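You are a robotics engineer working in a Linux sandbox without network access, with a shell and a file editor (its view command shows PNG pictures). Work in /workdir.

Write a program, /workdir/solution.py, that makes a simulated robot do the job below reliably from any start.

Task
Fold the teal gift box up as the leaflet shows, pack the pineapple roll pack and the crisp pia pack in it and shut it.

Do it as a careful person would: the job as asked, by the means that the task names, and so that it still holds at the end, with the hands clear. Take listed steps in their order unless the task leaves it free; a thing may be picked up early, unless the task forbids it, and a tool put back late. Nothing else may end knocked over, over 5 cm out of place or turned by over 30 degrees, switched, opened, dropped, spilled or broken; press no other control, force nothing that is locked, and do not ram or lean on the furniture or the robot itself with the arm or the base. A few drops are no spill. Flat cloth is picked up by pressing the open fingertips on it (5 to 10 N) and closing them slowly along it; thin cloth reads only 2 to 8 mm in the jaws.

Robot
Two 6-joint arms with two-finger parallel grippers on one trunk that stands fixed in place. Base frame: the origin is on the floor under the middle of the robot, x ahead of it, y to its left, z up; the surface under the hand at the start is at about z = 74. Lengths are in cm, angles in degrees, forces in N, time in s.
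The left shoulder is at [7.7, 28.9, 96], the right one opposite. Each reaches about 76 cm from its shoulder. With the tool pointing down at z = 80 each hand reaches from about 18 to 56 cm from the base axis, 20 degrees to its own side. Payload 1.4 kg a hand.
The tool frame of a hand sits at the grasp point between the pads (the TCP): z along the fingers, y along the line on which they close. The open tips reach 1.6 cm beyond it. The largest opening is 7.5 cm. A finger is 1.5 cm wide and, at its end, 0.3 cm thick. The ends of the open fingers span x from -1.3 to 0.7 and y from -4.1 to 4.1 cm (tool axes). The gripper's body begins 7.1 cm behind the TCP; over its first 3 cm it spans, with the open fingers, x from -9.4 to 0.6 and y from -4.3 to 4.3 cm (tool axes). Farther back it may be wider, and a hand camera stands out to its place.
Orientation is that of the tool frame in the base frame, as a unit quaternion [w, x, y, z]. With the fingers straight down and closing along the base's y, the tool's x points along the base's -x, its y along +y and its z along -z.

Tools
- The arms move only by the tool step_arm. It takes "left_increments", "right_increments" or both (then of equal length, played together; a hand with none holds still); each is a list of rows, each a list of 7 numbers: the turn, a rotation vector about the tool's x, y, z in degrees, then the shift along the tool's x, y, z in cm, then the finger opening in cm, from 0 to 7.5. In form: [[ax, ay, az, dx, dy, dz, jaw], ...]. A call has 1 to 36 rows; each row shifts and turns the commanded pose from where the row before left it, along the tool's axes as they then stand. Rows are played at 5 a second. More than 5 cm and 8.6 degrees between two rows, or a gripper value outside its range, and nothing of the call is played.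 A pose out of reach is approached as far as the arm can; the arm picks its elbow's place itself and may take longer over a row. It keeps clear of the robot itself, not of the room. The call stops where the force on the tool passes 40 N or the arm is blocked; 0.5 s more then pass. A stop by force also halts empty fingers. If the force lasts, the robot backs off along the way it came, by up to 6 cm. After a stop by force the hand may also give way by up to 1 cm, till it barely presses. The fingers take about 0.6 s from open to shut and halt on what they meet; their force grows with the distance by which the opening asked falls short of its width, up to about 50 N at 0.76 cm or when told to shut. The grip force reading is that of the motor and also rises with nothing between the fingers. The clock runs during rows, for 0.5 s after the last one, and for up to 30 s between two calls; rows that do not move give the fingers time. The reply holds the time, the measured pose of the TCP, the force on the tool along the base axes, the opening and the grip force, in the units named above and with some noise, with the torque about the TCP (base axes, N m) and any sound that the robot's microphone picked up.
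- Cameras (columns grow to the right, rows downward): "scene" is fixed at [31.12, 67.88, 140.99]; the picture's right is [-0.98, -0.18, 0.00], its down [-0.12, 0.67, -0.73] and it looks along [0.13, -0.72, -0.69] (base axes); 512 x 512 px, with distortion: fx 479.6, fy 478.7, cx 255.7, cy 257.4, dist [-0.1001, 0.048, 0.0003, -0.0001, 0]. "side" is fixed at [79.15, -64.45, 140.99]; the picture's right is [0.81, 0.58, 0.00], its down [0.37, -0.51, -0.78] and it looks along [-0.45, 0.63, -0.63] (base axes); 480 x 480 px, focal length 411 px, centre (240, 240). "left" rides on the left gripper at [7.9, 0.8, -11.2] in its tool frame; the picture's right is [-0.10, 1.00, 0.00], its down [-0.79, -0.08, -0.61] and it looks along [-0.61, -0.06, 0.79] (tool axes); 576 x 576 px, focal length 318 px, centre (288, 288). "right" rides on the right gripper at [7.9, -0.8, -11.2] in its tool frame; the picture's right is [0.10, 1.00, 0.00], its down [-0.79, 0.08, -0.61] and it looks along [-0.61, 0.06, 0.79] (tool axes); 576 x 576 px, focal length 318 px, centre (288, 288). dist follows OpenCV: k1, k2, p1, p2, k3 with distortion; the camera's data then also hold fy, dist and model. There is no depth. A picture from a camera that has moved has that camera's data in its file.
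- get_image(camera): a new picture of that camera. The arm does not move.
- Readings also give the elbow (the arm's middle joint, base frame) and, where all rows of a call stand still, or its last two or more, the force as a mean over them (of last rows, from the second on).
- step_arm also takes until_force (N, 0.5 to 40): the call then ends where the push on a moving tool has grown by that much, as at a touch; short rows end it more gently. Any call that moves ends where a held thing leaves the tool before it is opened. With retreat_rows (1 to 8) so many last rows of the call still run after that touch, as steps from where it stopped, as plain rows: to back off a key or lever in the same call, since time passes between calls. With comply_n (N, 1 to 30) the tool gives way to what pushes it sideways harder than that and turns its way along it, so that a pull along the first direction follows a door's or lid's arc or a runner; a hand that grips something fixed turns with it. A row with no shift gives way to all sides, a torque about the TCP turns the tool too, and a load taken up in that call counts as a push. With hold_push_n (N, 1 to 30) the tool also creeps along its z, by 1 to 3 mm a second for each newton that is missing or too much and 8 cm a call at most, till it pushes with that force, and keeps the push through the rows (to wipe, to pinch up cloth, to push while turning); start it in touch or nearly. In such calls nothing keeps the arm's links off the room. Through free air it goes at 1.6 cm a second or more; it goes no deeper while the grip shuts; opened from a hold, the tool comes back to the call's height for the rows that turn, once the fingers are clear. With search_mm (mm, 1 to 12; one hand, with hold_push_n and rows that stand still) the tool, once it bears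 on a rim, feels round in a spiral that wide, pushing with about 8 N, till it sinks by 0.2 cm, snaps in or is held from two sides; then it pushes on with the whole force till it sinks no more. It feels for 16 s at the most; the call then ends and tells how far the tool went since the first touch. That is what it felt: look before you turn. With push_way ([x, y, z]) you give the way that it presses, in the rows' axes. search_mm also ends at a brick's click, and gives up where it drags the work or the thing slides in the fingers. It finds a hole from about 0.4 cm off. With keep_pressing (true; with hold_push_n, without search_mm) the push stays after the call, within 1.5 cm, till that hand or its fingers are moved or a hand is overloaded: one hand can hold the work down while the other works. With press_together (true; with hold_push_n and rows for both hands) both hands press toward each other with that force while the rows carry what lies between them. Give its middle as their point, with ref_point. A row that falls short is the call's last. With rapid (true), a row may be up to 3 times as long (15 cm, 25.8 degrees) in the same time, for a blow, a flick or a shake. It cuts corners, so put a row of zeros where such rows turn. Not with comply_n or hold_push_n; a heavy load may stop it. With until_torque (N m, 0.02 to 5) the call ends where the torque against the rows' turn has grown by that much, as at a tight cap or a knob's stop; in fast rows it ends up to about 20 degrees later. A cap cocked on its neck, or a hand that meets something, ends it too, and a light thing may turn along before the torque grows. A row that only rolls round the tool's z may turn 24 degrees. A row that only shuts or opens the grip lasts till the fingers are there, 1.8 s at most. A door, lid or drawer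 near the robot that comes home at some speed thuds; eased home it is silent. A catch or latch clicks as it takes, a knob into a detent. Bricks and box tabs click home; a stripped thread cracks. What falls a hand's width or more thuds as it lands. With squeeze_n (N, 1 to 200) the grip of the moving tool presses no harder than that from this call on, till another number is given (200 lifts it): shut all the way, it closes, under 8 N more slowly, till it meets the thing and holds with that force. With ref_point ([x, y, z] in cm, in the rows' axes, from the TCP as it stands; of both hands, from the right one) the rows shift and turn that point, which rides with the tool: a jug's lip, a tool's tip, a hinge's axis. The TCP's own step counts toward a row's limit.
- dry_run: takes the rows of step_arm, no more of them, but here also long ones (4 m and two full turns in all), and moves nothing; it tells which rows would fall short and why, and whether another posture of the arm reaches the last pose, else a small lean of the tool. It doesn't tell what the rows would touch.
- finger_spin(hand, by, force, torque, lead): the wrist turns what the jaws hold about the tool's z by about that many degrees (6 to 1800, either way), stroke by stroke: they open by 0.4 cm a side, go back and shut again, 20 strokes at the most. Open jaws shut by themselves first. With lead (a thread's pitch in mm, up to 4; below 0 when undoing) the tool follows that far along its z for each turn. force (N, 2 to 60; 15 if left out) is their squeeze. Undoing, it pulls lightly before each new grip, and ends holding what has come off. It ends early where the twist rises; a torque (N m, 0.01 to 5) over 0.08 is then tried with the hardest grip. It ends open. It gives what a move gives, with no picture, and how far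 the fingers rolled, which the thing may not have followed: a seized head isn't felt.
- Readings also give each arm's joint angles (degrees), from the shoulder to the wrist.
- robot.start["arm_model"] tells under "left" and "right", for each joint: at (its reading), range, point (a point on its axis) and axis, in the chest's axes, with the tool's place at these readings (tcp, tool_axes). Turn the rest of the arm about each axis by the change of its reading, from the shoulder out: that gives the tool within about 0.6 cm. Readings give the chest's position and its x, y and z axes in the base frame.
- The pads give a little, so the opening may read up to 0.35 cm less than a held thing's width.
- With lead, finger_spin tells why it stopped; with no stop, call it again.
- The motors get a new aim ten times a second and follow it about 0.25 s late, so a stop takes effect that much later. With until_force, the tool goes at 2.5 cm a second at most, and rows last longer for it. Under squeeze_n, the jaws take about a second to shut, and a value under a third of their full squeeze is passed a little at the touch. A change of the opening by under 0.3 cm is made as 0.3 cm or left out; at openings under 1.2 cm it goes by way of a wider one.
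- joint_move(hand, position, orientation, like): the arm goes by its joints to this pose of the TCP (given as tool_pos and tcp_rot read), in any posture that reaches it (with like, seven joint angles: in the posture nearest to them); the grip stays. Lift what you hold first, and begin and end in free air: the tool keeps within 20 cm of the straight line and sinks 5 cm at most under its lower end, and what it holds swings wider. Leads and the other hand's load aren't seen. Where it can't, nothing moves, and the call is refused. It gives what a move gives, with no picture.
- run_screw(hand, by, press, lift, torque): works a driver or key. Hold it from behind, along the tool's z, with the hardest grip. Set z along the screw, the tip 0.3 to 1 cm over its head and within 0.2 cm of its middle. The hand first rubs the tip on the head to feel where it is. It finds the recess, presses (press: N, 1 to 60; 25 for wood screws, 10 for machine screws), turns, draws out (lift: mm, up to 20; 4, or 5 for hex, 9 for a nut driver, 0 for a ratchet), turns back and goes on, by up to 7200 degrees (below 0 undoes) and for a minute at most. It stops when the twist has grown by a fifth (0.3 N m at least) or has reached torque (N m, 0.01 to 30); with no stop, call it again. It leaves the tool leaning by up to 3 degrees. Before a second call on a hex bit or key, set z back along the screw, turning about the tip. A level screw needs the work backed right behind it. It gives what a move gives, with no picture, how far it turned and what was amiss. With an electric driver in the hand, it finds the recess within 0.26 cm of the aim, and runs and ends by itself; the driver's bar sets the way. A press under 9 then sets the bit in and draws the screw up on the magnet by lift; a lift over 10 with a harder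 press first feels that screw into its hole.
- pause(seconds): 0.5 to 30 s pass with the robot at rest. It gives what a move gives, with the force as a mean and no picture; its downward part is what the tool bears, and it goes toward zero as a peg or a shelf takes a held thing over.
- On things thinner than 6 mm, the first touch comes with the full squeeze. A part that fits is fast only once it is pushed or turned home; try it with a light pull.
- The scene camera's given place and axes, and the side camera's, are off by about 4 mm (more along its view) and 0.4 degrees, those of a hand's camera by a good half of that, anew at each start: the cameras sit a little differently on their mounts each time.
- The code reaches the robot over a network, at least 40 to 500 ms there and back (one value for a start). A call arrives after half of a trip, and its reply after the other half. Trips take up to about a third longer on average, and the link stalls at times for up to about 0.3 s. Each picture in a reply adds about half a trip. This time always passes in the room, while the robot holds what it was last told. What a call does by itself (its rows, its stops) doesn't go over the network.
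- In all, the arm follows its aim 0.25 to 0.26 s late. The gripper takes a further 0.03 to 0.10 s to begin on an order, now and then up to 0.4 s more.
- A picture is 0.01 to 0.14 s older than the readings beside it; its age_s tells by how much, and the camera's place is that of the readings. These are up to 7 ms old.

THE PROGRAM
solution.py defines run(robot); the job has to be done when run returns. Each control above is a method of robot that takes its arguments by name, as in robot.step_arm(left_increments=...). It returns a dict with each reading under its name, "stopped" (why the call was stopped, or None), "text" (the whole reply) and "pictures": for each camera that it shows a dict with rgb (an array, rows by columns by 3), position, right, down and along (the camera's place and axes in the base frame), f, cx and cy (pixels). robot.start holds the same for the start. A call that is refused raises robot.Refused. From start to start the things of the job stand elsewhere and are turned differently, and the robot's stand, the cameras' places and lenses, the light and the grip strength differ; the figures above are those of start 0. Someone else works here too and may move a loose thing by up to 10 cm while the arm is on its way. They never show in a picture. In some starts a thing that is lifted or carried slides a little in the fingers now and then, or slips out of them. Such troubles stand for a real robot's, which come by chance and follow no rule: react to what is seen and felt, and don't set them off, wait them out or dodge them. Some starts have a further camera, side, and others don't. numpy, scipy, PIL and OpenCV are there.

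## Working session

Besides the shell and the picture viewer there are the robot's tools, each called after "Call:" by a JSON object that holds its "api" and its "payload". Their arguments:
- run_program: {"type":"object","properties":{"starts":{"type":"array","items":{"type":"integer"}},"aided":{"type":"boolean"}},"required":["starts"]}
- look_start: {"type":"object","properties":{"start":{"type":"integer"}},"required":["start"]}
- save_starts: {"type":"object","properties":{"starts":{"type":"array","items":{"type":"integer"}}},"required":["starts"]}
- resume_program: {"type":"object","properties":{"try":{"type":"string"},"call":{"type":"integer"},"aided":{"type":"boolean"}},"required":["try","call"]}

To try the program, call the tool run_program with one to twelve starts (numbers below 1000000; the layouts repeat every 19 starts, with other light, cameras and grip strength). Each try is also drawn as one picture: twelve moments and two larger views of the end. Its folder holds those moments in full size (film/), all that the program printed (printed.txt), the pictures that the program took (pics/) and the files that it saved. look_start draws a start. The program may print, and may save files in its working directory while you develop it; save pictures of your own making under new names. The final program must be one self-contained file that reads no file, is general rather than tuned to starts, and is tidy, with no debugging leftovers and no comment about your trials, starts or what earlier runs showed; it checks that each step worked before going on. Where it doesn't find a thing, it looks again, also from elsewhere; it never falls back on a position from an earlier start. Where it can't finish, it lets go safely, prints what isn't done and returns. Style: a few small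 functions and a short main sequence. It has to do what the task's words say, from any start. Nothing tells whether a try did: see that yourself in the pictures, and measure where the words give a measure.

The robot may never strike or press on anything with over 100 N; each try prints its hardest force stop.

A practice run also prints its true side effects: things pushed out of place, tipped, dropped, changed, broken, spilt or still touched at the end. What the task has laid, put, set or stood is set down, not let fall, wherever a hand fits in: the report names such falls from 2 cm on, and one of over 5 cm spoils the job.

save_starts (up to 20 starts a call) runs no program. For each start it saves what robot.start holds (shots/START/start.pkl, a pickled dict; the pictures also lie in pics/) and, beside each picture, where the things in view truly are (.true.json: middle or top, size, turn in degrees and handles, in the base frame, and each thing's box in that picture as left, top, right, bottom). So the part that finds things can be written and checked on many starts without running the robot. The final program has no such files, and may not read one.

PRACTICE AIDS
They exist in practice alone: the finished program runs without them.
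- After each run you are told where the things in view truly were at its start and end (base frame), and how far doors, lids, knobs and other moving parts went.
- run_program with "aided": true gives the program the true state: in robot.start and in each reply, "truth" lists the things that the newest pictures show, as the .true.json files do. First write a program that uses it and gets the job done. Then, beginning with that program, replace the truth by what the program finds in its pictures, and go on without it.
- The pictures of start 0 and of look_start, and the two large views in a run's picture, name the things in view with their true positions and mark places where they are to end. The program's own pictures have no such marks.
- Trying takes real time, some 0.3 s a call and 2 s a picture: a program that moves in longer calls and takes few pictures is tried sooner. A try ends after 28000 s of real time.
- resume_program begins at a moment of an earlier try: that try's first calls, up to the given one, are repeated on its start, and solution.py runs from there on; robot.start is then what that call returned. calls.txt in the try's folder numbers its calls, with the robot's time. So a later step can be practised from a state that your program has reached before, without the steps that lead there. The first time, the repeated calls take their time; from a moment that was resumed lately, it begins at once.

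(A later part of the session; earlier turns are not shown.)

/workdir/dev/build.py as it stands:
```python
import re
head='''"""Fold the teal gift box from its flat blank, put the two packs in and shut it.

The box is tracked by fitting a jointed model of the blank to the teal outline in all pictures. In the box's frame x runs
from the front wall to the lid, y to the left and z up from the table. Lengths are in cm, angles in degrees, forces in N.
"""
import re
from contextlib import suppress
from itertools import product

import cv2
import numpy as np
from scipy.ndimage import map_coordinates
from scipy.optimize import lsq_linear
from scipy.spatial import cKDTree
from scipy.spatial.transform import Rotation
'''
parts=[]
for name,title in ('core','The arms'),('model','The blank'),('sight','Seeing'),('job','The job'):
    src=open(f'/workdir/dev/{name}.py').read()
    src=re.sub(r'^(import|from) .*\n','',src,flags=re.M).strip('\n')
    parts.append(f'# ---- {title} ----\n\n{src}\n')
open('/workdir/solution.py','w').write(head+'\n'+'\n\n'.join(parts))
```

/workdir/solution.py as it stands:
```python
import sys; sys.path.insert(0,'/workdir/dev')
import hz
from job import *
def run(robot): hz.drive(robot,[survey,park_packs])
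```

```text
truly, parts that move: teal gift box right front ear turns from 90 (shut) to 0 (open) degrees: -0 at the start, -0 to -0 on the way, -0 at the end; teal gift box right outer wall turns from 90 (shut) to 0 (open) degrees: -0 at the start, -0 to -0 on the way, -0 at the end; teal gift box right wall top turns from 90 (shut) to 0 (open) degrees: 0 at the start, 0 to 0 on the way, 0 at the end; teal gift box left back ear turns from 90 (shut) to 0 (open) degrees: 0 at the start, 0 to 0 on the way, 0 at the end; teal gift box right inner wall turns from 90 (shut) to 0 (open) degrees: 0 at the start, 0 to 0 on the way, 0 at the end; teal gift box left lid wing turns from 90 (shut) to 0 (open) degrees: 0 at the start, 0 to 0 on the way, 0 at the end; teal gift box left outer wall turns from 90 (shut) to 0 (open) degrees: -0 at the start, -0 to -0 on the way, -0 at the end; teal gift box left wall top turns from 90 (shut) to 0 (open) degrees: 0 at the start, 0 to 0 on the way, 0 at the end

start 6: the program ran to its end; ended at 102 s after 80 calls; force stops 0; side effects: none; picture: runs/141_start6/film.png
truly, at the start (base frame, cm): teal gift box middle [41.7, -7.7, 74.1], turned -83.0 degrees; pineapple roll pack middle [47.8, 19.1, 74.9], turned 153.0 degrees; teal gift box inside top [42.1, -7.7, 74.3], turned -83.0 degrees; crisp pia pack middle [57.2, -32.4, 74.9], turned -55.0 degrees; teal gift box left front ear middle [31.7, 1.8, 74.1], turned to -0.0 degrees (shut 90.0, open 0.0); teal gift box left wall top middle [40.0, 7.0, 74.1], turned to 0.0 degrees (shut 90.0, open 0.0); teal gift box left inner wall middle [39.6, 10.3, 74.1], turned to 0.0 degrees (shut 90.0, open 0.0); teal gift box left outer wall middle [40.4, 3.6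, 74.1], turned to -0.0 degrees (shut 90.0, open 0.0); teal gift box front wall middle [32.9, -8.8, 74.1], turned to 0.0 degrees (shut 90.0, open 0.0); teal gift box left back ear middle [49.2, 3.9, 74.1], turned to 0.0 degrees (shut 90.0, open 0.0); teal gift box right front ear middle [34.2, -19.3, 74.1], turned to -0.0 degrees (shut 90.0, open 0.0); teal gift box back wall middle [50.6, -6.6, 74.1], turned to -0.0 degrees (shut 90.0, open 0.0); teal gift box right outer wall middle [43.1, -19.0, 74.1], turned to -0.0 degrees (shut 90.0, open 0.0); teal gift box left lid wing middle [58.3, 3.8, 74.1], turned to 0.0 degrees (shut 90.0, open 0.0); teal gift box right wall top middle [43.5, -22.4, 74.1], turned to 0.0 degrees (shut 90.0, open 0.0); teal gift box right back ear middle [51.8, -17.2, 74.1], turned to 0.0 degrees (shut 90.0, open 0.0)
truly, at the end (base frame, cm): teal gift box middle [41.7, -7.7, 74.1], turned -83.0 degrees; pineapple roll pack middle [37.7, 39.7, 74.9], turned 179.0 degrees; teal gift box inside top [42.1, -7.7, 74.3], turned -83.0 degrees; crisp pia pack middle [37.7, -39.5, 74.9], turned 0.0 degrees; teal gift box right inner wall middle [43.9, -25.7, 74.1], turned to 0.0 degrees (shut 90.0, open 0.0); teal gift box right wall top middle [43.5, -22.4, 74.1], turned to 0.0 degrees (shut 90.0, open 0.0); teal gift box right front ear middle [34.2, -19.3, 74.1], turned to -0.0 degrees (shut 90.0, open 0.0); teal gift box right outer wall middle [43.1, -19.0, 74.1], turned to -0.0 degrees (shut 90.0, open 0.0); teal gift box right back ear middle [51.8, -17.2, 74.1], turned to 0.0 degrees (shut 90.0, open 0.0); teal gift box left inner wall middle [39.6, 10.3, 74.1], turned to 0.0 degrees (shut 90.0, open 0.0); teal gift box front wall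 middle [32.9, -8.8, 74.1], turned to 0.0 degrees (shut 90.0, open 0.0); teal gift box left wall top middle [40.0, 7.0, 74.1], turned to 0.0 degrees (shut 90.0, open 0.0); teal gift box left outer wall middle [40.4, 3.6, 74.1], turned to -0.0 degrees (shut 90.0, open 0.0); teal gift box back wall middle [50.6, -6.6, 74.1], turned to -0.0 degrees (shut 90.0, open 0.0); teal gift box right lid wing middle [60.6, -15.0, 74.1], turned to 0.0 degrees (shut 90.0, open 0.0); teal gift box left back ear middle [49.2, 3.9, 74.1], turned to 0.0 degrees (shut 90.0, open 0.0)
truly, parts that move: teal gift box left front ear turns from 90 (shut) to 0 (open) degrees: -0 at the start, -0 to -0 on the way, -0 at the end; teal gift box left wall top turns from 90 (shut) to 0 (open) degrees: 0 at the start, 0 to 0 on the way, 0 at the end; teal gift box left inner wall turns from 90 (shut) to 0 (open) degrees: 0 at the start, 0 to 0 on the way, 0 at the end; teal gift box left outer wall turns from 90 (shut) to 0 (open) degrees: -0 at the start, -0 to -0 on the way, -0 at the end; teal gift box front wall turns from 90 (shut) to 0 (open) degrees: 0 at the start, 0 to 0 on the way, 0 at the end; teal gift box left back ear turns from 90 (shut) to 0 (open) degrees: 0 at the start, 0 to 0 on the way, 0 at the end; teal gift box right front ear turns from 90 (shut) to 0 (open) degrees: -0 at the start, -0 to -0 on the way, -0 at the end; teal gift box back wall turns from 90 (shut) to 0 (open) degrees: -0 at the start, -0 to -0 on the way, -0 at the end

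start 47: the program ran to its end; ended at 86 s after 75 calls; force stops 0; side effects: none; picture: runs/141_start47/film.png
truly, at the start (base frame, cm): teal gift box middle [33.3, 13.9, 74.1], turned -105.0 degrees; pineapple roll pack middle [38.6, 42.9, 74.9], turned -148.0 degrees; teal gift box inside top [33.7, 13.8, 74.3], turned -105.0 degrees; crisp pia pack middle [37.6, -31.3, 74.9], turned 93.0 degrees; teal gift box right inner wall middle [28.6, -3.6, 74.1], turned to 0.0 degrees (shut 90.0, open 0.0); teal gift box left wall top middle [37.2, 28.2, 74.1], turned to 0.0 degrees (shut 90.0, open 0.0); teal gift box left inner wall middle [38.0, 31.4, 74.1], turned to 0.0 degrees (shut 90.0, open 0.0); teal gift box left outer wall middle [36.3, 24.9, 74.1], turned to -0.0 degrees (shut 90.0, open 0.0); teal gift box right wall top middle [29.5, -0.3, 74.1], turned to 0.0 degrees (shut 90.0, open 0.0); teal gift box left front ear middle [27.6, 26.5, 74.1], turned to -0.0 degrees (shut 90.0, open 0.0); teal gift box right outer wall middle [30.3, 2.9, 74.1], turned to -0.0 degrees (shut 90.0, open 0.0); teal gift box left back ear middle [44.6, 21.9, 74.1], turned to 0.0 degrees (shut 90.0, open 0.0); teal gift box right front ear middle [22.0, 6.0, 74.1], turned to -0.0 degrees (shut 90.0, open 0.0); teal gift box right back ear middle [39.1, 1.4, 74.1], turned to 0.0 degrees (shut 90.0, open 0.0); teal gift box front wall middle [24.7, 16.3, 74.1], turned to 0.0 degrees (shut 90.0, open 0.0); teal gift box back wall middle [42.0, 11.6, 74.1], turned to -0.0 degrees (shut 90.0, open 0.0)
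truly, at the end (base frame, cm): teal gift box middle [33.3, 13.9, 74.1], turned -105.0 degrees; pineapple roll pack middle [37.6, 39.7, 74.9], turned 180.0 degrees; teal gift box inside top [33.7, 13.8, 74.3], turned -105.0 degrees; crisp pia pack middle [38.4, -39.6, 74.9], turned -179.0 degrees; teal gift box left outer wall middle [36.3, 24.9, 74.1], turned to -0.0 degrees (shut 90.0, open 0.0); teal gift box left wall top middle [37.2, 28.2, 74.1], turned to 0.0 degrees (shut 90.0, open 0.0); teal gift box left front ear middle [27.6, 26.5, 74.1], turned to -0.0 degrees (shut 90.0, open 0.0); teal gift box left inner wall middle [38.0, 31.4, 74.1], turned to 0.0 degrees (shut 90.0, open 0.0); teal gift box left back ear middle [44.6, 21.9, 74.1], turned to 0.0 degrees (shut 90.0, open 0.0); teal gift box front wall middle [24.7, 16.3, 74.1], turned to 0.0 degrees (shut 90.0, open 0.0); teal gift box back wall middle [42.0, 11.6, 74.1], turned to -0.0 degrees (shut 90.0, open 0.0); teal gift box left lid wing middle [53.0, 18.4, 74.1], turned to 0.0 degrees (shut 90.0, open 0.0); teal gift box right inner wall middle [28.6, -3.6, 74.1], turned to 0.0 degrees (shut 90.0, open 0.0); teal gift box right front ear middle [22.0, 6.0, 74.1], turned to -0.0 degrees (shut 90.0, open 0.0); teal gift box right outer wall middle [30.3, 2.9, 74.1], turned to -0.0 degrees (shut 90.0, open 0.0); teal gift box lid middle [50.4, 9.3, 74.1], turned to -0.0 degrees (shut 90.0, open 0.0)
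truly, parts that move: teal gift box right inner wall turns from 90 (shut) to 0 (open) degrees: 0 at the start, 0 to 0 on the way, 0 at the end; teal gift box left wall top turns from 90 (shut) to 0 (open) degrees: 0 at the start, 0 to 0 on the way, 0 at the end; teal gift box left inner wall turns from 90 (shut) to 0 (open) degrees: 0 at the start, 0 to 0 on the way, 0 at the end; teal gift box left outer wall turns from 90 (shut) to 0 (open) degrees: -0 at the start, -0 to -0 on the way, -0 at the end; teal gift box right wall top turns from 90 (shut) to 0 (open) degrees: 0 at the start, 0 to 0 on the way, 0 at the end; teal gift box left front ear turns from 90 (shut) to 0 (open) degrees: -0 at the start, -0 to -0 on the way, -0 at the end; teal gift box right outer wall turns from 90 (shut) to 0 (open) degrees: -0 at the start, -0 to -0 on the way, -0 at the end; teal gift box left back ear turns from 90 (shut) to 0 (open) degrees: 0 at the start, 0 to 0 on the way, 0 at the end

start 55: the program ran to its end; ended at 132 s after 89 calls; force stops 0; side effects: none; picture: runs/141_start55/film.png
truly, at the start (base frame, cm): teal gift box middle [28.4, 9.1, 74.1], turned -111.0 degrees; pineapple roll pack middle [35.7, 41.0, 74.9], turned -96.0 degrees; teal gift box inside top [28.7, 8.9, 74.3], turned -111.0 degrees; crisp pia pack middle [52.5, -18.5, 74.9], turned -82.0 degrees; teal gift box left inner wall middle [34.9, 26.0, 74.1], turned to 0.0 degrees (shut 90.0, open 0.0); teal gift box left wall top middle [33.7, 22.9, 74.1], turned to 0.0 degrees (shut 90.0, open 0.0); teal gift box left outer wall middle [32.4, 19.7, 74.1], turned to -0.0 degrees (shut 90.0, open 0.0); teal gift box left front ear middle [23.9, 22.1, 74.1],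 turned to -0.0 degrees (shut 90.0, open 0.0); teal gift box left back ear middle [40.4, 15.8, 74.1], turned to 0.0 degrees (shut 90.0, open 0.0); teal gift box left lid wing middle [48.4, 11.5, 74.1], turned to 0.0 degrees (shut 90.0, open 0.0); teal gift box front wall middle [20.0, 12.3, 74.1], turned to 0.0 degrees (shut 90.0, open 0.0); teal gift box back wall middle [36.7, 5.8, 74.1], turned to -0.0 degrees (shut 90.0, open 0.0); teal gift box lid middle [44.9, 2.7, 74.1], turned to -0.0 degrees (shut 90.0, open 0.0); teal gift box right outer wall middle [24.3, -1.6, 74.1], turned to -0.0 degrees (shut 90.0, open 0.0); teal gift box right front ear middle [16.3, 2.3, 74.1], turned to -0.0 degrees (shut 90.0, open 0.0); teal gift box right back ear middle [32.8, -4.0, 74.1], turned to 0.0 degrees (shut 90.0, open 0.0)
truly, at the end (base frame, cm): teal gift box middle [28.4, 9.1, 74.1], turned -111.0 degrees; pineapple roll pack middle [37.5, 40.1, 74.9], turned -180.0 degrees; teal gift box inside top [28.7, 8.9, 74.3], turned -111.0 degrees; crisp pia pack middle [38.6, -39.0, 74.9], turned -180.0 degrees; teal gift box left inner wall middle [34.9, 26.0, 74.1], turned to 0.0 degrees (shut 90.0, open 0.0); teal gift box left wall top middle [33.7, 22.9, 74.1], turned to 0.0 degrees (shut 90.0, open 0.0); teal gift box left outer wall middle [32.4, 19.7, 74.1], turned to -0.0 degrees (shut 90.0, open 0.0); teal gift box left front ear middle [23.9, 22.1, 74.1], turned to -0.0 degrees (shut 90.0, open 0.0); teal gift box left back ear middle [40.4, 15.8, 74.1], turned to 0.0 degrees (shut 90.0, open 0.0); teal gift box front wall middle [20.0, 12.3, 74.1], turned to 0.0 degrees (shut 90.0, open 0.0); teal gift box back wall middle [36.7, 5.8, 74.1], turned to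 -0.0 degrees (shut 90.0, open 0.0); teal gift box left lid wing middle [48.4, 11.5, 74.1], turned to 0.0 degrees (shut 90.0, open 0.0); teal gift box right lid wing middle [41.6, -6.2, 74.1], turned to 0.0 degrees (shut 90.0, open 0.0); teal gift box right back ear middle [32.8, -4.0, 74.1], turned to 0.0 degrees (shut 90.0, open 0.0); teal gift box right inner wall middle [21.9, -7.8, 74.1], turned to 0.0 degrees (shut 90.0, open 0.0); teal gift box lid middle [44.9, 2.7, 74.1], turned to -0.0 degrees (shut 90.0, open 0.0)
truly, parts that move: teal gift box left inner wall turns from 90 (shut) to 0 (open) degrees: 0 at the start, 0 to 0 on the way, 0 at the end; teal gift box left wall top turns from 90 (shut) to 0 (open) degrees: 0 at the start, 0 to 0 on the way, 0 at the end; teal gift box left outer wall turns from 90 (shut) to 0 (open) degrees: -0 at the start, -0 to -0 on the way, -0 at the end; teal gift box left front ear turns from 90 (shut) to 0 (open) degrees: -0 at the start, -0 to -0 on the way, -0 at the end; teal gift box left back ear turns from 90 (shut) to 0 (open) degrees: 0 at the start, 0 to 0 on the way, 0 at the end; teal gift box left lid wing turns from 90 (shut) to 0 (open) degrees: 0 at the start, 0 to 0 on the way, 0 at the end; teal gift box front wall turns from 90 (shut) to 0 (open) degrees: 0 at the start, 0 to 0 on the way, 0 at the end; teal gift box back wall turns from 90 (shut) to 0 (open) degrees: -0 at the start, -0 to -0 on the way, -0 at the end

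start 15: the program ran to its end; ended at 87 s after 75 calls; force stops 0; side effects: none; picture: runs/141_start15/film.png
truly, at the start (base frame, cm): teal gift box middle [29.5, -0.8, 74.1], turned -122.0 degrees; pineapple roll pack middle [26.5, 34.2, 74.9], turned 0.0 degrees; teal gift box inside top [29.8, -1.0, 74.3], turned -122.0 degrees; crisp pia pack middle [37.0, -29.8, 74.9], turned -163.0 degrees; teal gift box right back ear middle [31.4, -14.5, 74.1], turned to 0.0 degrees (shut 90.0, open 0.0); teal gift box back wall middle [37.1, -5.5, 74.1], turned to -0.0 degrees (shut 90.0, open 0.0); teal gift box right outer wall middle [23.5, -10.5, 74.1], turned to -0.0 degrees (shut 90.0, open 0.0); teal gift box right wall top middle [21.7, -13.4, 74.1], turned to 0.0 degrees (shut 90.0, open 0.0); teal gift box right lid wing middle [39.7, -18.2, 74.1], turned to 0.0 degrees (shut 90.0, open 0.0); teal gift box right inner wall middle [19.9, -16.2, 74.1], turned to 0.0 degrees (shut 90.0, open 0.0); teal gift box lid middle [44.6, -10.2, 74.1], turned to -0.0 degrees (shut 90.0, open 0.0); teal gift box right front ear middle [16.4, -5.2, 74.1], turned to -0.0 degrees (shut 90.0, open 0.0); teal gift box left front ear middle [27.6, 12.9, 74.1], turned to -0.0 degrees (shut 90.0, open 0.0); teal gift box front wall middle [21.9, 3.9, 74.1], turned to 0.0 degrees (shut 90.0, open 0.0); teal gift box left back ear middle [42.6, 3.6, 74.1], turned to 0.0 degrees (shut 90.0, open 0.0); teal gift box left outer wall middle [35.5, 8.9, 74.1], turned to -0.0 degrees (shut 90.0, open 0.0)
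truly, at the end (base frame, cm): teal gift box middle [29.5, -0.8, 74.1], turned -122.0 degrees; pineapple roll pack middle [38.6, 40.2, 74.9], turned 0.0 degrees; teal gift box inside top [29.8, -1.0, 74.3], turned -122.0 degrees; crisp pia pack middle [38.0, -39.6, 74.9], turned 179.0 degrees; teal gift box right lid wing middle [39.7, -18.2, 74.1], turned to 0.0 degrees (shut 90.0, open 0.0); teal gift box right back ear middle [31.4, -14.5, 74.1], turned to 0.0 degrees (shut 90.0, open 0.0); teal gift box left inner wall middle [39.0, 14.6, 74.1], turned to 0.0 degrees (shut 90.0, open 0.0); teal gift box left wall top middle [37.3, 11.8, 74.1], turned to 0.0 degrees (shut 90.0, open 0.0); teal gift box left front ear middle [27.6, 12.9, 74.1], turned to -0.0 degrees (shut 90.0, open 0.0); teal gift box right inner wall middle [19.9, -16.2, 74.1], turned to 0.0 degrees (shut 90.0, open 0.0); teal gift box right wall top middle [21.7, -13.4, 74.1], turned to 0.0 degrees (shut 90.0, open 0.0); teal gift box left outer wall middle [35.5, 8.9, 74.1], turned to -0.0 degrees (shut 90.0, open 0.0); teal gift box right outer wall middle [23.5, -10.5, 74.1], turned to -0.0 degrees (shut 90.0, open 0.0); teal gift box lid middle [44.6, -10.2, 74.1], turned to -0.0 degrees (shut 90.0, open 0.0); teal gift box back wall middle [37.1, -5.5, 74.1], turned to -0.0 degrees (shut 90.0, open 0.0); teal gift box tuck flap middle [51.7, -14.6, 74.1], turned to -0.0 degrees (shut 90.0, open 0.0)
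truly, parts that move: teal gift box right back ear turns from 90 (shut) to 0 (open) degrees: 0 at the start, 0 to 0 on the way, 0 at the end; teal gift box back wall turns from 90 (shut) to 0 (open) degrees: -0 at the start, -0 to -0 on the way, -0 at the end; teal gift box right outer wall turns from 90 (shut) to 0 (open) degrees: -0 at the start, -0 to -0 on the way, -0 at the end; teal gift box right wall top turns from 90 (shut) to 0 (open) degrees: 0 at the start, 0 to 0 on the way, 0 at the end; teal gift box right lid wing turns from 90 (shut) to 0 (open) degrees: 0 at the start, 0 to 0 on the way, 0 at the end; teal gift box right inner wall turns from 90 (shut) to 0 (open) degrees: 0 at the start, 0 to 0 on the way, 0 at the end; teal gift box lid turns from 90 (shut) to 0 (open) degrees: -0 at the start, -0 to -0 on the way, -0 at the end; teal gift box right front ear turns from 90 (shut) to 0 (open) degrees: -0 at the start, -0 to -0 on the way, -0 at the end

start 10: the program ran to its end; ended at 93 s after 77 calls; force stops 0; side effects: none; picture: runs/141_start10/film.png
truly, at the start (base frame, cm): teal gift box middle [32.6, 8.4, 74.1], turned -96.0 degrees; pineapple roll pack middle [23.6, 42.4, 74.9], turned 67.0 degrees; teal gift box inside top [33.0, 8.3, 74.3], turned -96.0 degrees; crisp pia pack middle [40.2, -23.1, 74.9], turned -176.0 degrees; teal gift box right wall top middle [31.0, -6.3, 74.1], turned to 0.0 degrees (shut 90.0, open 0.0); teal gift box right inner wall middle [30.6, -9.6, 74.1], turned to 0.0 degrees (shut 90.0, open 0.0); teal gift box right outer wall middle [31.4, -3.0, 74.1], turned to -0.0 degrees (shut 90.0, open 0.0); teal gift box right front ear middle [22.7, -1.2, 74.1], turned to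 -0.0 degrees (shut 90.0, open 0.0); teal gift box right back ear middle [40.2, -3.2, 74.1], turned to 0.0 degrees (shut 90.0, open 0.0); teal gift box left wall top middle [34.2, 23.1, 74.1], turned to 0.0 degrees (shut 90.0, open 0.0); teal gift box left outer wall middle [33.9, 19.7, 74.1], turned to -0.0 degrees (shut 90.0, open 0.0); teal gift box left inner wall middle [34.6, 26.4, 74.1], turned to 0.0 degrees (shut 90.0, open 0.0); teal gift box front wall middle [23.8, 9.3, 74.1], turned to 0.0 degrees (shut 90.0, open 0.0); teal gift box left front ear middle [25.0, 19.9, 74.1], turned to -0.0 degrees (shut 90.0, open 0.0); teal gift box left back ear middle [42.6, 17.9, 74.1], turned to 0.0 degrees (shut 90.0, open 0.0); teal gift box back wall middle [41.5, 7.4, 74.1], turned to -0.0 degrees (shut 90.0, open 0.0)
truly, at the end (base frame, cm): teal gift box middle [32.6, 8.4, 74.1], turned -96.0 degrees; pineapple roll pack middle [38.8, 39.9, 74.9], turned -1.0 degrees; teal gift box inside top [33.0, 8.3, 74.3], turned -96.0 degrees; crisp pia pack middle [38.5, -39.9, 74.9], turned -179.0 degrees; teal gift box left inner wall middle [34.6, 26.4, 74.1], turned to 0.0 degrees (shut 90.0, open 0.0); teal gift box left wall top middle [34.2, 23.1, 74.1], turned to 0.0 degrees (shut 90.0, open 0.0); teal gift box left outer wall middle [33.9, 19.7, 74.1], turned to -0.0 degrees (shut 90.0, open 0.0); teal gift box left back ear middle [42.6, 17.9, 74.1], turned to 0.0 degrees (shut 90.0, open 0.0); teal gift box left front ear middle [25.0, 19.9, 74.1], turned to -0.0 degrees (shut 90.0, open 0.0); teal gift box right inner wall middle [30.6, -9.6, 74.1], turned to 0.0 degrees (shut 90.0, open 0.0); teal gift box right wall top middle [31.0, -6.3, 74.1], turned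 to 0.0 degrees (shut 90.0, open 0.0); teal gift box back wall middle [41.5, 7.4, 74.1], turned to -0.0 degrees (shut 90.0, open 0.0); teal gift box left lid wing middle [51.4, 15.8, 74.1], turned to 0.0 degrees (shut 90.0, open 0.0); teal gift box front wall middle [23.8, 9.3, 74.1], turned to 0.0 degrees (shut 90.0, open 0.0); teal gift box right outer wall middle [31.4, -3.0, 74.1], turned to -0.0 degrees (shut 90.0, open 0.0); teal gift box right back ear middle [40.2, -3.2, 74.1], turned to 0.0 degrees (shut 90.0, open 0.0)
truly, parts that move: teal gift box right wall top turns from 90 (shut) to 0 (open) degrees: 0 at the start, 0 to 0 on the way, 0 at the end; teal gift box right inner wall turns from 90 (shut) to 0 (open) degrees: 0 at the start, 0 to 0 on the way, 0 at the end; teal gift box right outer wall turns from 90 (shut) to 0 (open) degrees: -0 at the start, -0 to -0 on the way, -0 at the end; teal gift box right front ear turns from 90 (shut) to 0 (open) degrees: -0 at the start, -0 to -0 on the way, -0 at the end; teal gift box right back ear turns from 90 (shut) to 0 (open) degrees: 0 at the start, 0 to 0 on the way, 0 at the end; teal gift box left wall top turns from 90 (shut) to 0 (open) degrees: 0 at the start, 0 to 0 on the way, 0 at the end; teal gift box left outer wall turns from 90 (shut) to 0 (open) degrees: -0 at the start, -0 to -0 on the way, -0 at the end; teal gift box left inner wall turns from 90 (shut) to 0 (open) degrees: 0 at the start, 0 to 0 on the way, 0 at the end

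start 11: the program ran to its end; ended at 94 s after 75 calls; force stops 0; side effects: none; picture: runs/141_start11/film.png
truly, at the start (base frame, cm): teal gift box middle [33.3, 8.8, 74.1], turned -84.0 degrees; pineapple roll pack middle [29.5, 43.4, 74.9], turned 21.0 degrees; teal gift box inside top [33.7, 8.9, 74.3], turned -84.0 degrees; crisp pia pack middle [33.8, -28.7, 74.9], turned -17.0 degrees; teal gift box right front ear middle [25.7, -2.7, 74.1], turned to -0.0 degrees (shut 90.0, open 0.0); teal gift box right wall top middle [35.0, -5.9, 74.1], turned to 0.0 degrees (shut 90.0, open 0.0); teal gift box right outer wall middle [34.6, -2.5, 74.1], turned to -0.0 degrees (shut 90.0, open 0.0); teal gift box right inner wall middle [35.3, -9.2, 74.1], turned to 0.0 degrees (shut 90.0, open 0.0); teal gift box left inner wall middle [31.3, 26.8, 74.1], turned to 0.0 degrees (shut 90.0, open 0.0); teal gift box front wall middle [24.5, 7.9, 74.1], turned to 0.0 degrees (shut 90.0, open 0.0); teal gift box left wall top middle [31.7, 23.5, 74.1], turned to 0.0 degrees (shut 90.0, open 0.0); teal gift box left outer wall middle [32.1, 20.2, 74.1], turned to -0.0 degrees (shut 90.0, open 0.0); teal gift box right back ear middle [43.3, -0.7, 74.1], turned to 0.0 degrees (shut 90.0, open 0.0); teal gift box left back ear middle [40.9, 20.4, 74.1], turned to 0.0 degrees (shut 90.0, open 0.0); teal gift box left front ear middle [23.4, 18.4, 74.1], turned to -0.0 degrees (shut 90.0, open 0.0); teal gift box back wall middle [42.2, 9.8, 74.1], turned to -0.0 degrees (shut 90.0, open 0.0)
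truly, at the end (base frame, cm): teal gift box middle [33.3, 8.8, 74.1], turned -84.0 degrees; pineapple roll pack middle [38.1, 39.8, 74.9], turned 0.0 degrees; teal gift box inside top [33.7, 8.9, 74.3], turned -84.0 degrees; crisp pia pack middle [37.9, -39.5, 74.9], turned 0.0 degrees; teal gift box left wall top middle [31.7, 23.5, 74.1], turned to 0.0 degrees (shut 90.0, open 0.0); teal gift box left inner wall middle [31.3, 26.8, 74.1], turned to 0.0 degrees (shut 90.0, open 0.0); teal gift box left outer wall middle [32.1, 20.2, 74.1], turned to -0.0 degrees (shut 90.0, open 0.0); teal gift box left back ear middle [40.9, 20.4, 74.1], turned to 0.0 degrees (shut 90.0, open 0.0); teal gift box left front ear middle [23.4, 18.4, 74.1], turned to -0.0 degrees (shut 90.0, open 0.0); teal gift box right inner wall middle [35.3, -9.2, 74.1], turned to 0.0 degrees (shut 90.0, open 0.0); teal gift box left lid wing middle [50.0, 20.2, 74.1], turned to 0.0 degrees (shut 90.0, open 0.0); teal gift box back wall middle [42.2, 9.8, 74.1], turned to -0.0 degrees (shut 90.0, open 0.0); teal gift box right wall top middle [35.0, -5.9, 74.1], turned to 0.0 degrees (shut 90.0, open 0.0); teal gift box front wall middle [24.5, 7.9, 74.1], turned to 0.0 degrees (shut 90.0, open 0.0); teal gift box lid middle [51.0, 10.8, 74.1], turned to -0.0 degrees (shut 90.0, open 0.0); teal gift box right outer wall middle [34.6, -2.5, 74.1], turned to -0.0 degrees (shut 90.0, open 0.0)
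truly, parts that move: teal gift box right front ear turns from 90 (shut) to 0 (open) degrees: -0 at the start, -0 to -0 on the way, -0 at the end; teal gift box right wall top turns from 90 (shut) to 0 (open) degrees: 0 at the start, 0 to 0 on the way, 0 at the end; teal gift box right outer wall turns from 90 (shut) to 0 (open) degrees: -0 at the start, -0 to -0 on the way, -0 at the end; teal gift box right inner wall turns from 90 (shut) to 0 (open) degrees: 0 at the start, 0 to 0 on the way, 0 at the end; teal gift box left inner wall turns from 90 (shut) to 0 (open) degrees: 0 at the start, 0 to 0 on the way, 0 at the end; teal gift box front wall turns from 90 (shut) to 0 (open) degrees: 0 at the start, 0 to 0 on the way, 0 at the end; teal gift box left wall top turns from 90 (shut) to 0 (open) degrees: 0 at the start, 0 to 0 on the way, 0 at the end; teal gift box left outer wall turns from 90 (shut) to 0 (open) degrees: -0 at the start, -0 to -0 on the way, -0 at the end

start 4: the program ran to its end; ended at 127 s after 81 calls; force stops 0; side effects: none; picture: runs/141_start4/film.png
truly, at the start (base frame, cm): teal gift box middle [29.0, -3.9, 74.1], turned -126.0 degrees; pineapple roll pack middle [30.8, 30.5, 74.9], turned -60.0 degrees; teal gift box inside top [29.3, -4.2, 74.3], turned -126.0 degrees; crisp pia pack middle [27.9, -35.3, 74.9], turned -145.0 degrees; teal gift box left front ear middle [28.2, 9.9, 74.1], turned to -0.0 degrees (shut 90.0, open 0.0); teal gift box front wall middle [21.8, 1.4, 74.1], turned to 0.0 degrees (shut 90.0, open 0.0); teal gift box left outer wall middle [35.8, 5.3, 74.1], turned to -0.0 degrees (shut 90.0, open 0.0); teal gift box right back ear middle [29.8, -17.7, 74.1], turned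 to 0.0 degrees (shut 90.0, open 0.0); teal gift box right lid wing middle [37.8, -22.1, 74.1], turned to 0.0 degrees (shut 90.0, open 0.0); teal gift box left wall top middle [37.8, 8.0, 74.1], turned to 0.0 degrees (shut 90.0, open 0.0); teal gift box left inner wall middle [39.8, 10.7, 74.1], turned to 0.0 degrees (shut 90.0, open 0.0); teal gift box right wall top middle [20.2, -15.8, 74.1], turned to 0.0 degrees (shut 90.0, open 0.0); teal gift box right outer wall middle [22.2, -13.1, 74.1], turned to -0.0 degrees (shut 90.0, open 0.0); teal gift box lid middle [43.3, -14.5, 74.1], turned to -0.0 degrees (shut 90.0, open 0.0); teal gift box back wall middle [36.2, -9.2, 74.1], turned to -0.0 degrees (shut 90.0, open 0.0); teal gift box left back ear middle [42.4, -0.6, 74.1], turned to 0.0 degrees (shut 90.0, open 0.0)
truly, at the end (base frame, cm): teal gift box middle [29.0, -3.9, 74.1], turned -126.0 degrees; pineapple roll pack middle [37.9, 39.2, 74.9], turned 0.0 degrees; teal gift box inside top [29.3, -4.2, 74.3], turned -126.0 degrees; crisp pia pack middle [38.1, -40.3, 74.9], turned 179.0 degrees; teal gift box right lid wing middle [37.8, -22.1, 74.1], turned to 0.0 degrees (shut 90.0, open 0.0); teal gift box right back ear middle [29.8, -17.7, 74.1], turned to 0.0 degrees (shut 90.0, open 0.0); teal gift box tuck flap middle [50.1, -19.4, 74.1], turned to -0.0 degrees (shut 90.0, open 0.0); teal gift box lid middle [43.3, -14.5, 74.1], turned to -0.0 degrees (shut 90.0, open 0.0); teal gift box left inner wall middle [39.8, 10.7, 74.1], turned to 0.0 degrees (shut 90.0, open 0.0); teal gift box left front ear middle [28.2, 9.9, 74.1], turned to -0.0 degrees (shut 90.0, open 0.0); teal gift box right inner wall middle [18.3, -18.5, 74.1], turned to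 0.0 degrees (shut 90.0, open 0.0); teal gift box left wall top middle [37.8, 8.0, 74.1], turned to 0.0 degrees (shut 90.0, open 0.0); teal gift box right wall top middle [20.2, -15.8, 74.1], turned to 0.0 degrees (shut 90.0, open 0.0); teal gift box back wall middle [36.2, -9.2, 74.1], turned to -0.0 degrees (shut 90.0, open 0.0); teal gift box right outer wall middle [22.2, -13.1, 74.1], turned to -0.0 degrees (shut 90.0, open 0.0); teal gift box left outer wall middle [35.8, 5.3, 74.1], turned to -0.0 degrees (shut 90.0, open 0.0)
truly, parts that move: teal gift box left front ear turns from 90 (shut) to 0 (open) degrees: -0 at the start, -0 to -0 on the way, -0 at the end; teal gift box front wall turns from 90 (shut) to 0 (open) degrees: 0 at the start, 0 to 0 on the way, 0 at the end; teal gift box left outer wall turns from 90 (shut) to 0 (open) degrees: -0 at the start, -0 to -0 on the way, -0 at the end; teal gift box right back ear turns from 90 (shut) to 0 (open) degrees: 0 at the start, 0 to 0 on the way, 0 at the end; teal gift box right lid wing turns from 90 (shut) to 0 (open) degrees: 0 at the start, 0 to 0 on the way, 0 at the end; teal gift box left wall top turns from 90 (shut) to 0 (open) degrees: 0 at the start, 0 to 0 on the way, 0 at the end; teal gift box left inner wall turns from 90 (shut) to 0 (open) degrees: 0 at the start, 0 to 0 on the way, 0 at the end; teal gift box right wall top turns from 90 (shut) to 0 (open) degrees: 0 at the start, 0 to 0 on the way, 0 at the end
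```

```bash
cd /workdir; cat runs/141_*/printed.txt | head; grep -h "grip_gently" runs/141_*/log.txt | awk '{for(i=1;i<=NF;i++) if($i=="w") printf "%s ", $(i+1); if(NR%6==0) print ""}'; dev/py dev/build.py; wc solution.py; python3 -m pyflakes solution.py 2>&1 | head
```

```text
6.01/0.1 5.40/0.0 5.13/2.8 6.01/0.2 5.11/0.5 4.75/2.4 
6.00/0.1 5.40/0.1 5.15/2.5 6.00/0.0 5.11/0.9 4.75/2.3 
6.01/0.1 5.40/0.0 5.15/2.7 6.01/0.0 5.12/1.0 4.84/1.4 
6.01/0.1 5.41/0.1 5.18/3.8 5.97/0.3 5.12/0.1 4.85/1.3 
5.99/0.0 5.40/0.1 5.18/4.0 6.03/0.1 5.14/0.4 4.85/1.5 
5.95/0.1 5.36/0.1 5.12/3.0 6.01/0.0 5.12/0.0 4.84/1.2 
6.00/0.0 5.40/0.1 5.15/2.4 6.00/0.1 5.12/0.9 4.83/0.9 
6.00/0.2 5.40/0.1 5.14/2.5 6.00/0.1 5.12/0.4 4.83/0.8 
6.00/0.2 5.40/0.0 5.20/4.2 5.96/0.0 5.12/0.0 4.82/0.9 
6.00/0.0 5.40/0.1 5.14/2.1 6.00/0.1 5.16/3.0 4.80/2.3 
7.49/0.1  1424  8468 67914 solution.py
python3.13: No module named pyflakes
```

```bash
cd /workdir; for s in 10 11 55 6; do echo == $s; grep -h -A3 "grip_gently" runs/141_start$s/log.txt | grep -v "^--" | cut -c1-150; done
```

```text
== 10
  47 51.9 take_pack>grip_gently:141 R at [ 10.9 -30.2   0.6] err [0.3 0.1 0.1] w 6.01/0.1 F [-2. -2.  1.] gap 0.3
  48 53.2 take_pack>grip_gently:141 R at [ 10.9 -30.2   0.6] err [0.3 0.1 0.1] w 5.40/0.0 F [-3. -1.  1.] gap 0.3
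  49 54.3 take_pack>grip_gently:142 R at [ 10.9 -30.3   0.6] err [0.3 0.1 0.1] w 5.13/2.8 F [-2. -1.  1.] gap 0.3
  50 56.6 park_packs>park:177 R at [ 11.3 -47.8   1.9] err [-0.  -0.2 -0.1] w 5.13/3.1 F [-3.  2.  1.] gap 0.2
  51 58.3 park_packs>park:178 R at [ 10.8 -47.6   0.4] err [-0.4  0.1 -0.1] w 5.15/3.0 F [-2.  1.  7.] gap 0.9
  52 60.0 park_packs>park:179 R at [ 10.7 -47.6   0.2] err [-0.5  0.1 -0.3] w 7.50/0.1 F [-1.  0.  3.] gap 0.6
  67 78.2 take_pack>grip_gently:141 L at [-13.4  32.2   0.6] err [-0.  0. -0.] w 6.01/0.2 F [ 0. -0.  2.] gap 0.7
  68 79.5 take_pack>grip_gently:141 L at [-13.4  32.2   0.6] err [-0.1  0.  -0. ] w 5.11/0.5 F [ 1. -2.  2.] gap 0.7
  69 80.8 take_pack>grip_gently:142 L at [-13.4  32.2   0.6] err [-0.  0. -0.] w 4.75/2.4 F [ 0. -0.  2.] gap 0.7
  70 83.9 park_packs>park:177 L at [ 1.6 31.8  2.3] err [ 0.2 -0.   0.3] w 4.75/2.2 F [-5. -0.  1.] gap 0.4
  71 85.6 park_packs>park:178 L at [ 1.7 31.9  0.5] err [0.3 0.1 0. ] w 4.75/2.7 F [0. 1. 2.] gap 1.1
  72 87.3 park_packs>park:179 L at [ 1.6 31.9  0.4] err [ 0.2  0.1 -0.1] w 7.50/0.1 F [2. 0. 2.] gap 1.0
== 11
  45 53.4 take_pack>grip_gently:141 R at [ -4.5 -37.3   0.4] err [-0.2 -0.1 -0.1] w 6.00/0.1 F [-0. -0.  3.] gap 0.5
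  46 54.8 take_pack>grip_gently:141 R at [ -4.5 -37.3   0.4] err [-0.2 -0.1 -0.1] w 5.40/0.1 F [-1. -0.  1.] gap 0.5
  47 55.9 take_pack>grip_gently:142 R at [ -4.5 -37.3   0.4] err [-0.2 -0.1 -0.1] w 5.15/2.5 F [ 1. -0.  2.] gap 0.5
  48 58.0 park_packs>park:177 R at [ -0.8 -49.1   2. ] err [ 0.4 -0.   0.3] w 5.15/2.2 F [-2.  2.  1.] gap 0.5
  49 59.8 park_packs>park:178 R at [ -1.7 -48.7   0.2] err [-0.5  0.3 -0. ] w 5.17/2.7 F [-1.  2.  4.] gap 0.8
  50 62.4 park_packs>park:179 R at [ -1.6 -48.6   0.3] err [-0.4  0.3  0. ] w 7.47/0.1 F [ 1.  1. -0.] gap 0.9
  65 80.2 take_pack>grip_gently:141 L at [-1.1 34.9  0.4] err [-0.1  0.  -0. ] w 6.00/0.0 F [ 0. -0.  2.] gap 0.7
  66 81.3 take_pack>grip_gently:141 L at [-1.1 34.9  0.4] err [-0.1  0.  -0. ] w 5.11/0.9 F [-0. -1.  2.] gap 0.7
  67 82.7 take_pack>grip_gently:142 L at [-1.1 34.9  0.4] err [-0.1  0.1 -0. ] w 4.75/2.3 F [ 0. -0.  2.] gap 0.7
  68 84.6 park_packs>park:177 L at [ 7.5 30.5  2.1] err [ 0.3 -0.   0.3] w 4.75/1.7 F [-3. -1.  1.] gap 0.4
  69 86.3 park_packs>park:178 L at [ 7.2 30.4  0.4] err [-0.  -0.1  0. ] w 4.75/2.1 F [-0. -0.  3.] gap 1.0
  70 88.1 park_packs>park:179 L at [ 7.1 30.4  0.2] err [-0.  -0.1 -0.1] w 7.45/0.0 F [0. 1. 2.] gap 0.8
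== 55
  46 63.3 take_pack>grip_gently:141 R at [ 32.  -17.5   0.4] err [-0.1  0.1 -0.1] w 6.00/0.2 F [-2. -0.  1.] gap 1.3
  47 64.8 take_pack>grip_gently:141 R at [ 32.  -17.5   0.2] err [-0.2  0.1 -0.2] w 5.40/0.1 F [-3. -1.  1.] gap 1.2
  48 66.2 take_pack>grip_gently:142 R at [ 32.  -17.4   0.2] err [-0.1  0.2 -0.3] w 5.14/2.5 F [ 3. -1.  3.] gap 1.2
  49 70.3 park_packs>park:177 R at [ 26.1 -41.9   1.4] err [-0.4  0.  -0.2] w 5.14/2.3 F [ 3. -1. -3.] gap 0.9
  50 72.2 park_packs>park:178 R at [ 26.  -42.    0.2] err [-0.6 -0.   0.1] w 5.14/1.8 F [-3.  2. 10.] gap 1.1
  51 74.2 park_packs>park:179 R at [ 25.7 -41.2   0.4] err [-0.5  0.8  0.3] w 7.44/0.0 F [-9.  5. 17.] gap 1.5
  79 114.4 take_pack>grip_gently:141 L at [-12.7  30.2   0.6] err [0.7 0.1 0.1] w 6.00/0.1 F [-2. -1.  2.] gap 0.4
  80 115.9 take_pack>grip_gently:141 L at [-12.7  30.2   0.6] err [0.7 0.1 0.1] w 5.12/0.4 F [-2. -2.  2.] gap 0.4
  81 117.6 take_pack>grip_gently:142 L at [-12.6  30.2   0.6] err [0.7 0.1 0.1] w 4.83/0.8 F [-2. -1.  2.] gap 0.4
  82 121.5 park_packs>park:177 L at [-2.2 33.   2.1] err [0.1 0.2 0.1] w 4.83/1.6 F [-2. -3. -0.] gap 0.3
  83 123.4 park_packs>park:178 L at [-2.7 32.4  0.3] err [-0.6 -0.2 -0.2] w 4.83/1.2 F [-1. -1.  4.] gap 0.7
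  84 125.3 park_packs>park:179 L at [-2.5 32.   0.3] err [-0.6 -0.8 -0.2] w 7.47/0.0 F [-4. -3.  9.] gap 0.8
== 6
  44 54.8 take_pack>grip_gently:141 R at [ 12.4 -26.5   0.5] err [ 0.  -0.2  0.1] w 6.00/0.0 F [1. 1. 1.] gap 1.1
  45 56.2 take_pack>grip_gently:141 R at [ 12.4 -26.5   0.5] err [ 0.  -0.2  0.1] w 5.40/0.1 F [-2.  0.  0.] gap 1.1
  46 57.3 take_pack>grip_gently:142 R at [ 12.4 -26.5   0.5] err [ 0.1 -0.2  0.1] w 5.14/2.1 F [-2. -0.  1.] gap 1.2
  47 60.2 park_packs>park:177 R at [ -8.  -31.    1.6] err [-0.6  0.1 -0.4] w 5.14/2.4 F [ 1.  0. -3.] gap 0.6
  48 62.1 park_packs>park:178 R at [ -7.8 -31.    0.3] err [-0.5  0.1 -0.1] w 5.14/2.5 F [-1.  0.  4.] gap 0.8
  49 63.8 park_packs>park:179 R at [ -7.9 -31.    0.2] err [-0.6  0.2 -0.3] w 7.49/0.1 F [0. 1. 1.] gap 0.6
  64 80.4 take_pack>grip_gently:141 L at [ 9.1 25.8  0.4] err [ 0.  0. -0.] w 6.00/0.1 F [1. 0. 3.] gap 0.9
  65 81.7 take_pack>grip_gently:141 L at [ 9.1 25.9  0.4] err [ 0.   0.1 -0. ] w 5.16/3.0 F [0. 1. 2.] gap 0.9
  66 83.1 take_pack>grip_gently:142 L at [ 9.2 25.9  0.5] err [0.1 0.1 0.1] w 4.80/2.3 F [-0.  0. -1.] gap 1.0
! #66 take_pack>grip_gently:142 stopped in row 2 (left hand): the held thing left the tool; the commanded pose is now the measured one []
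  67 84.3 take_pack>grip_gently:142 R at [ -9.9 -15.8  22.8] err [-0.2  0.  -0.2] w 7.49/0.1 F [-4.  0. -2.] gap 0.5
  68 87.0 park_packs>park:177 L at [ 0.8 48.1  1.4] err [-0.6 -0.3 -0.5] w 4.80/2.2 F [ 3.  0. -3.] gap 0.7
  69 89.3 park_packs>park:178 L at [ 1.3 48.1  0.1] err [-0.2 -0.3 -0.3] w 4.94/0.3 F [-0. -1.  4.] gap 0.9
  70 91.0 park_packs>park:179 L at [ 1.1 47.1  0.2] err [-0.3 -1.2 -0.2] w 7.44/0.0 F [-5. -5. 12.] gap 1.3
```

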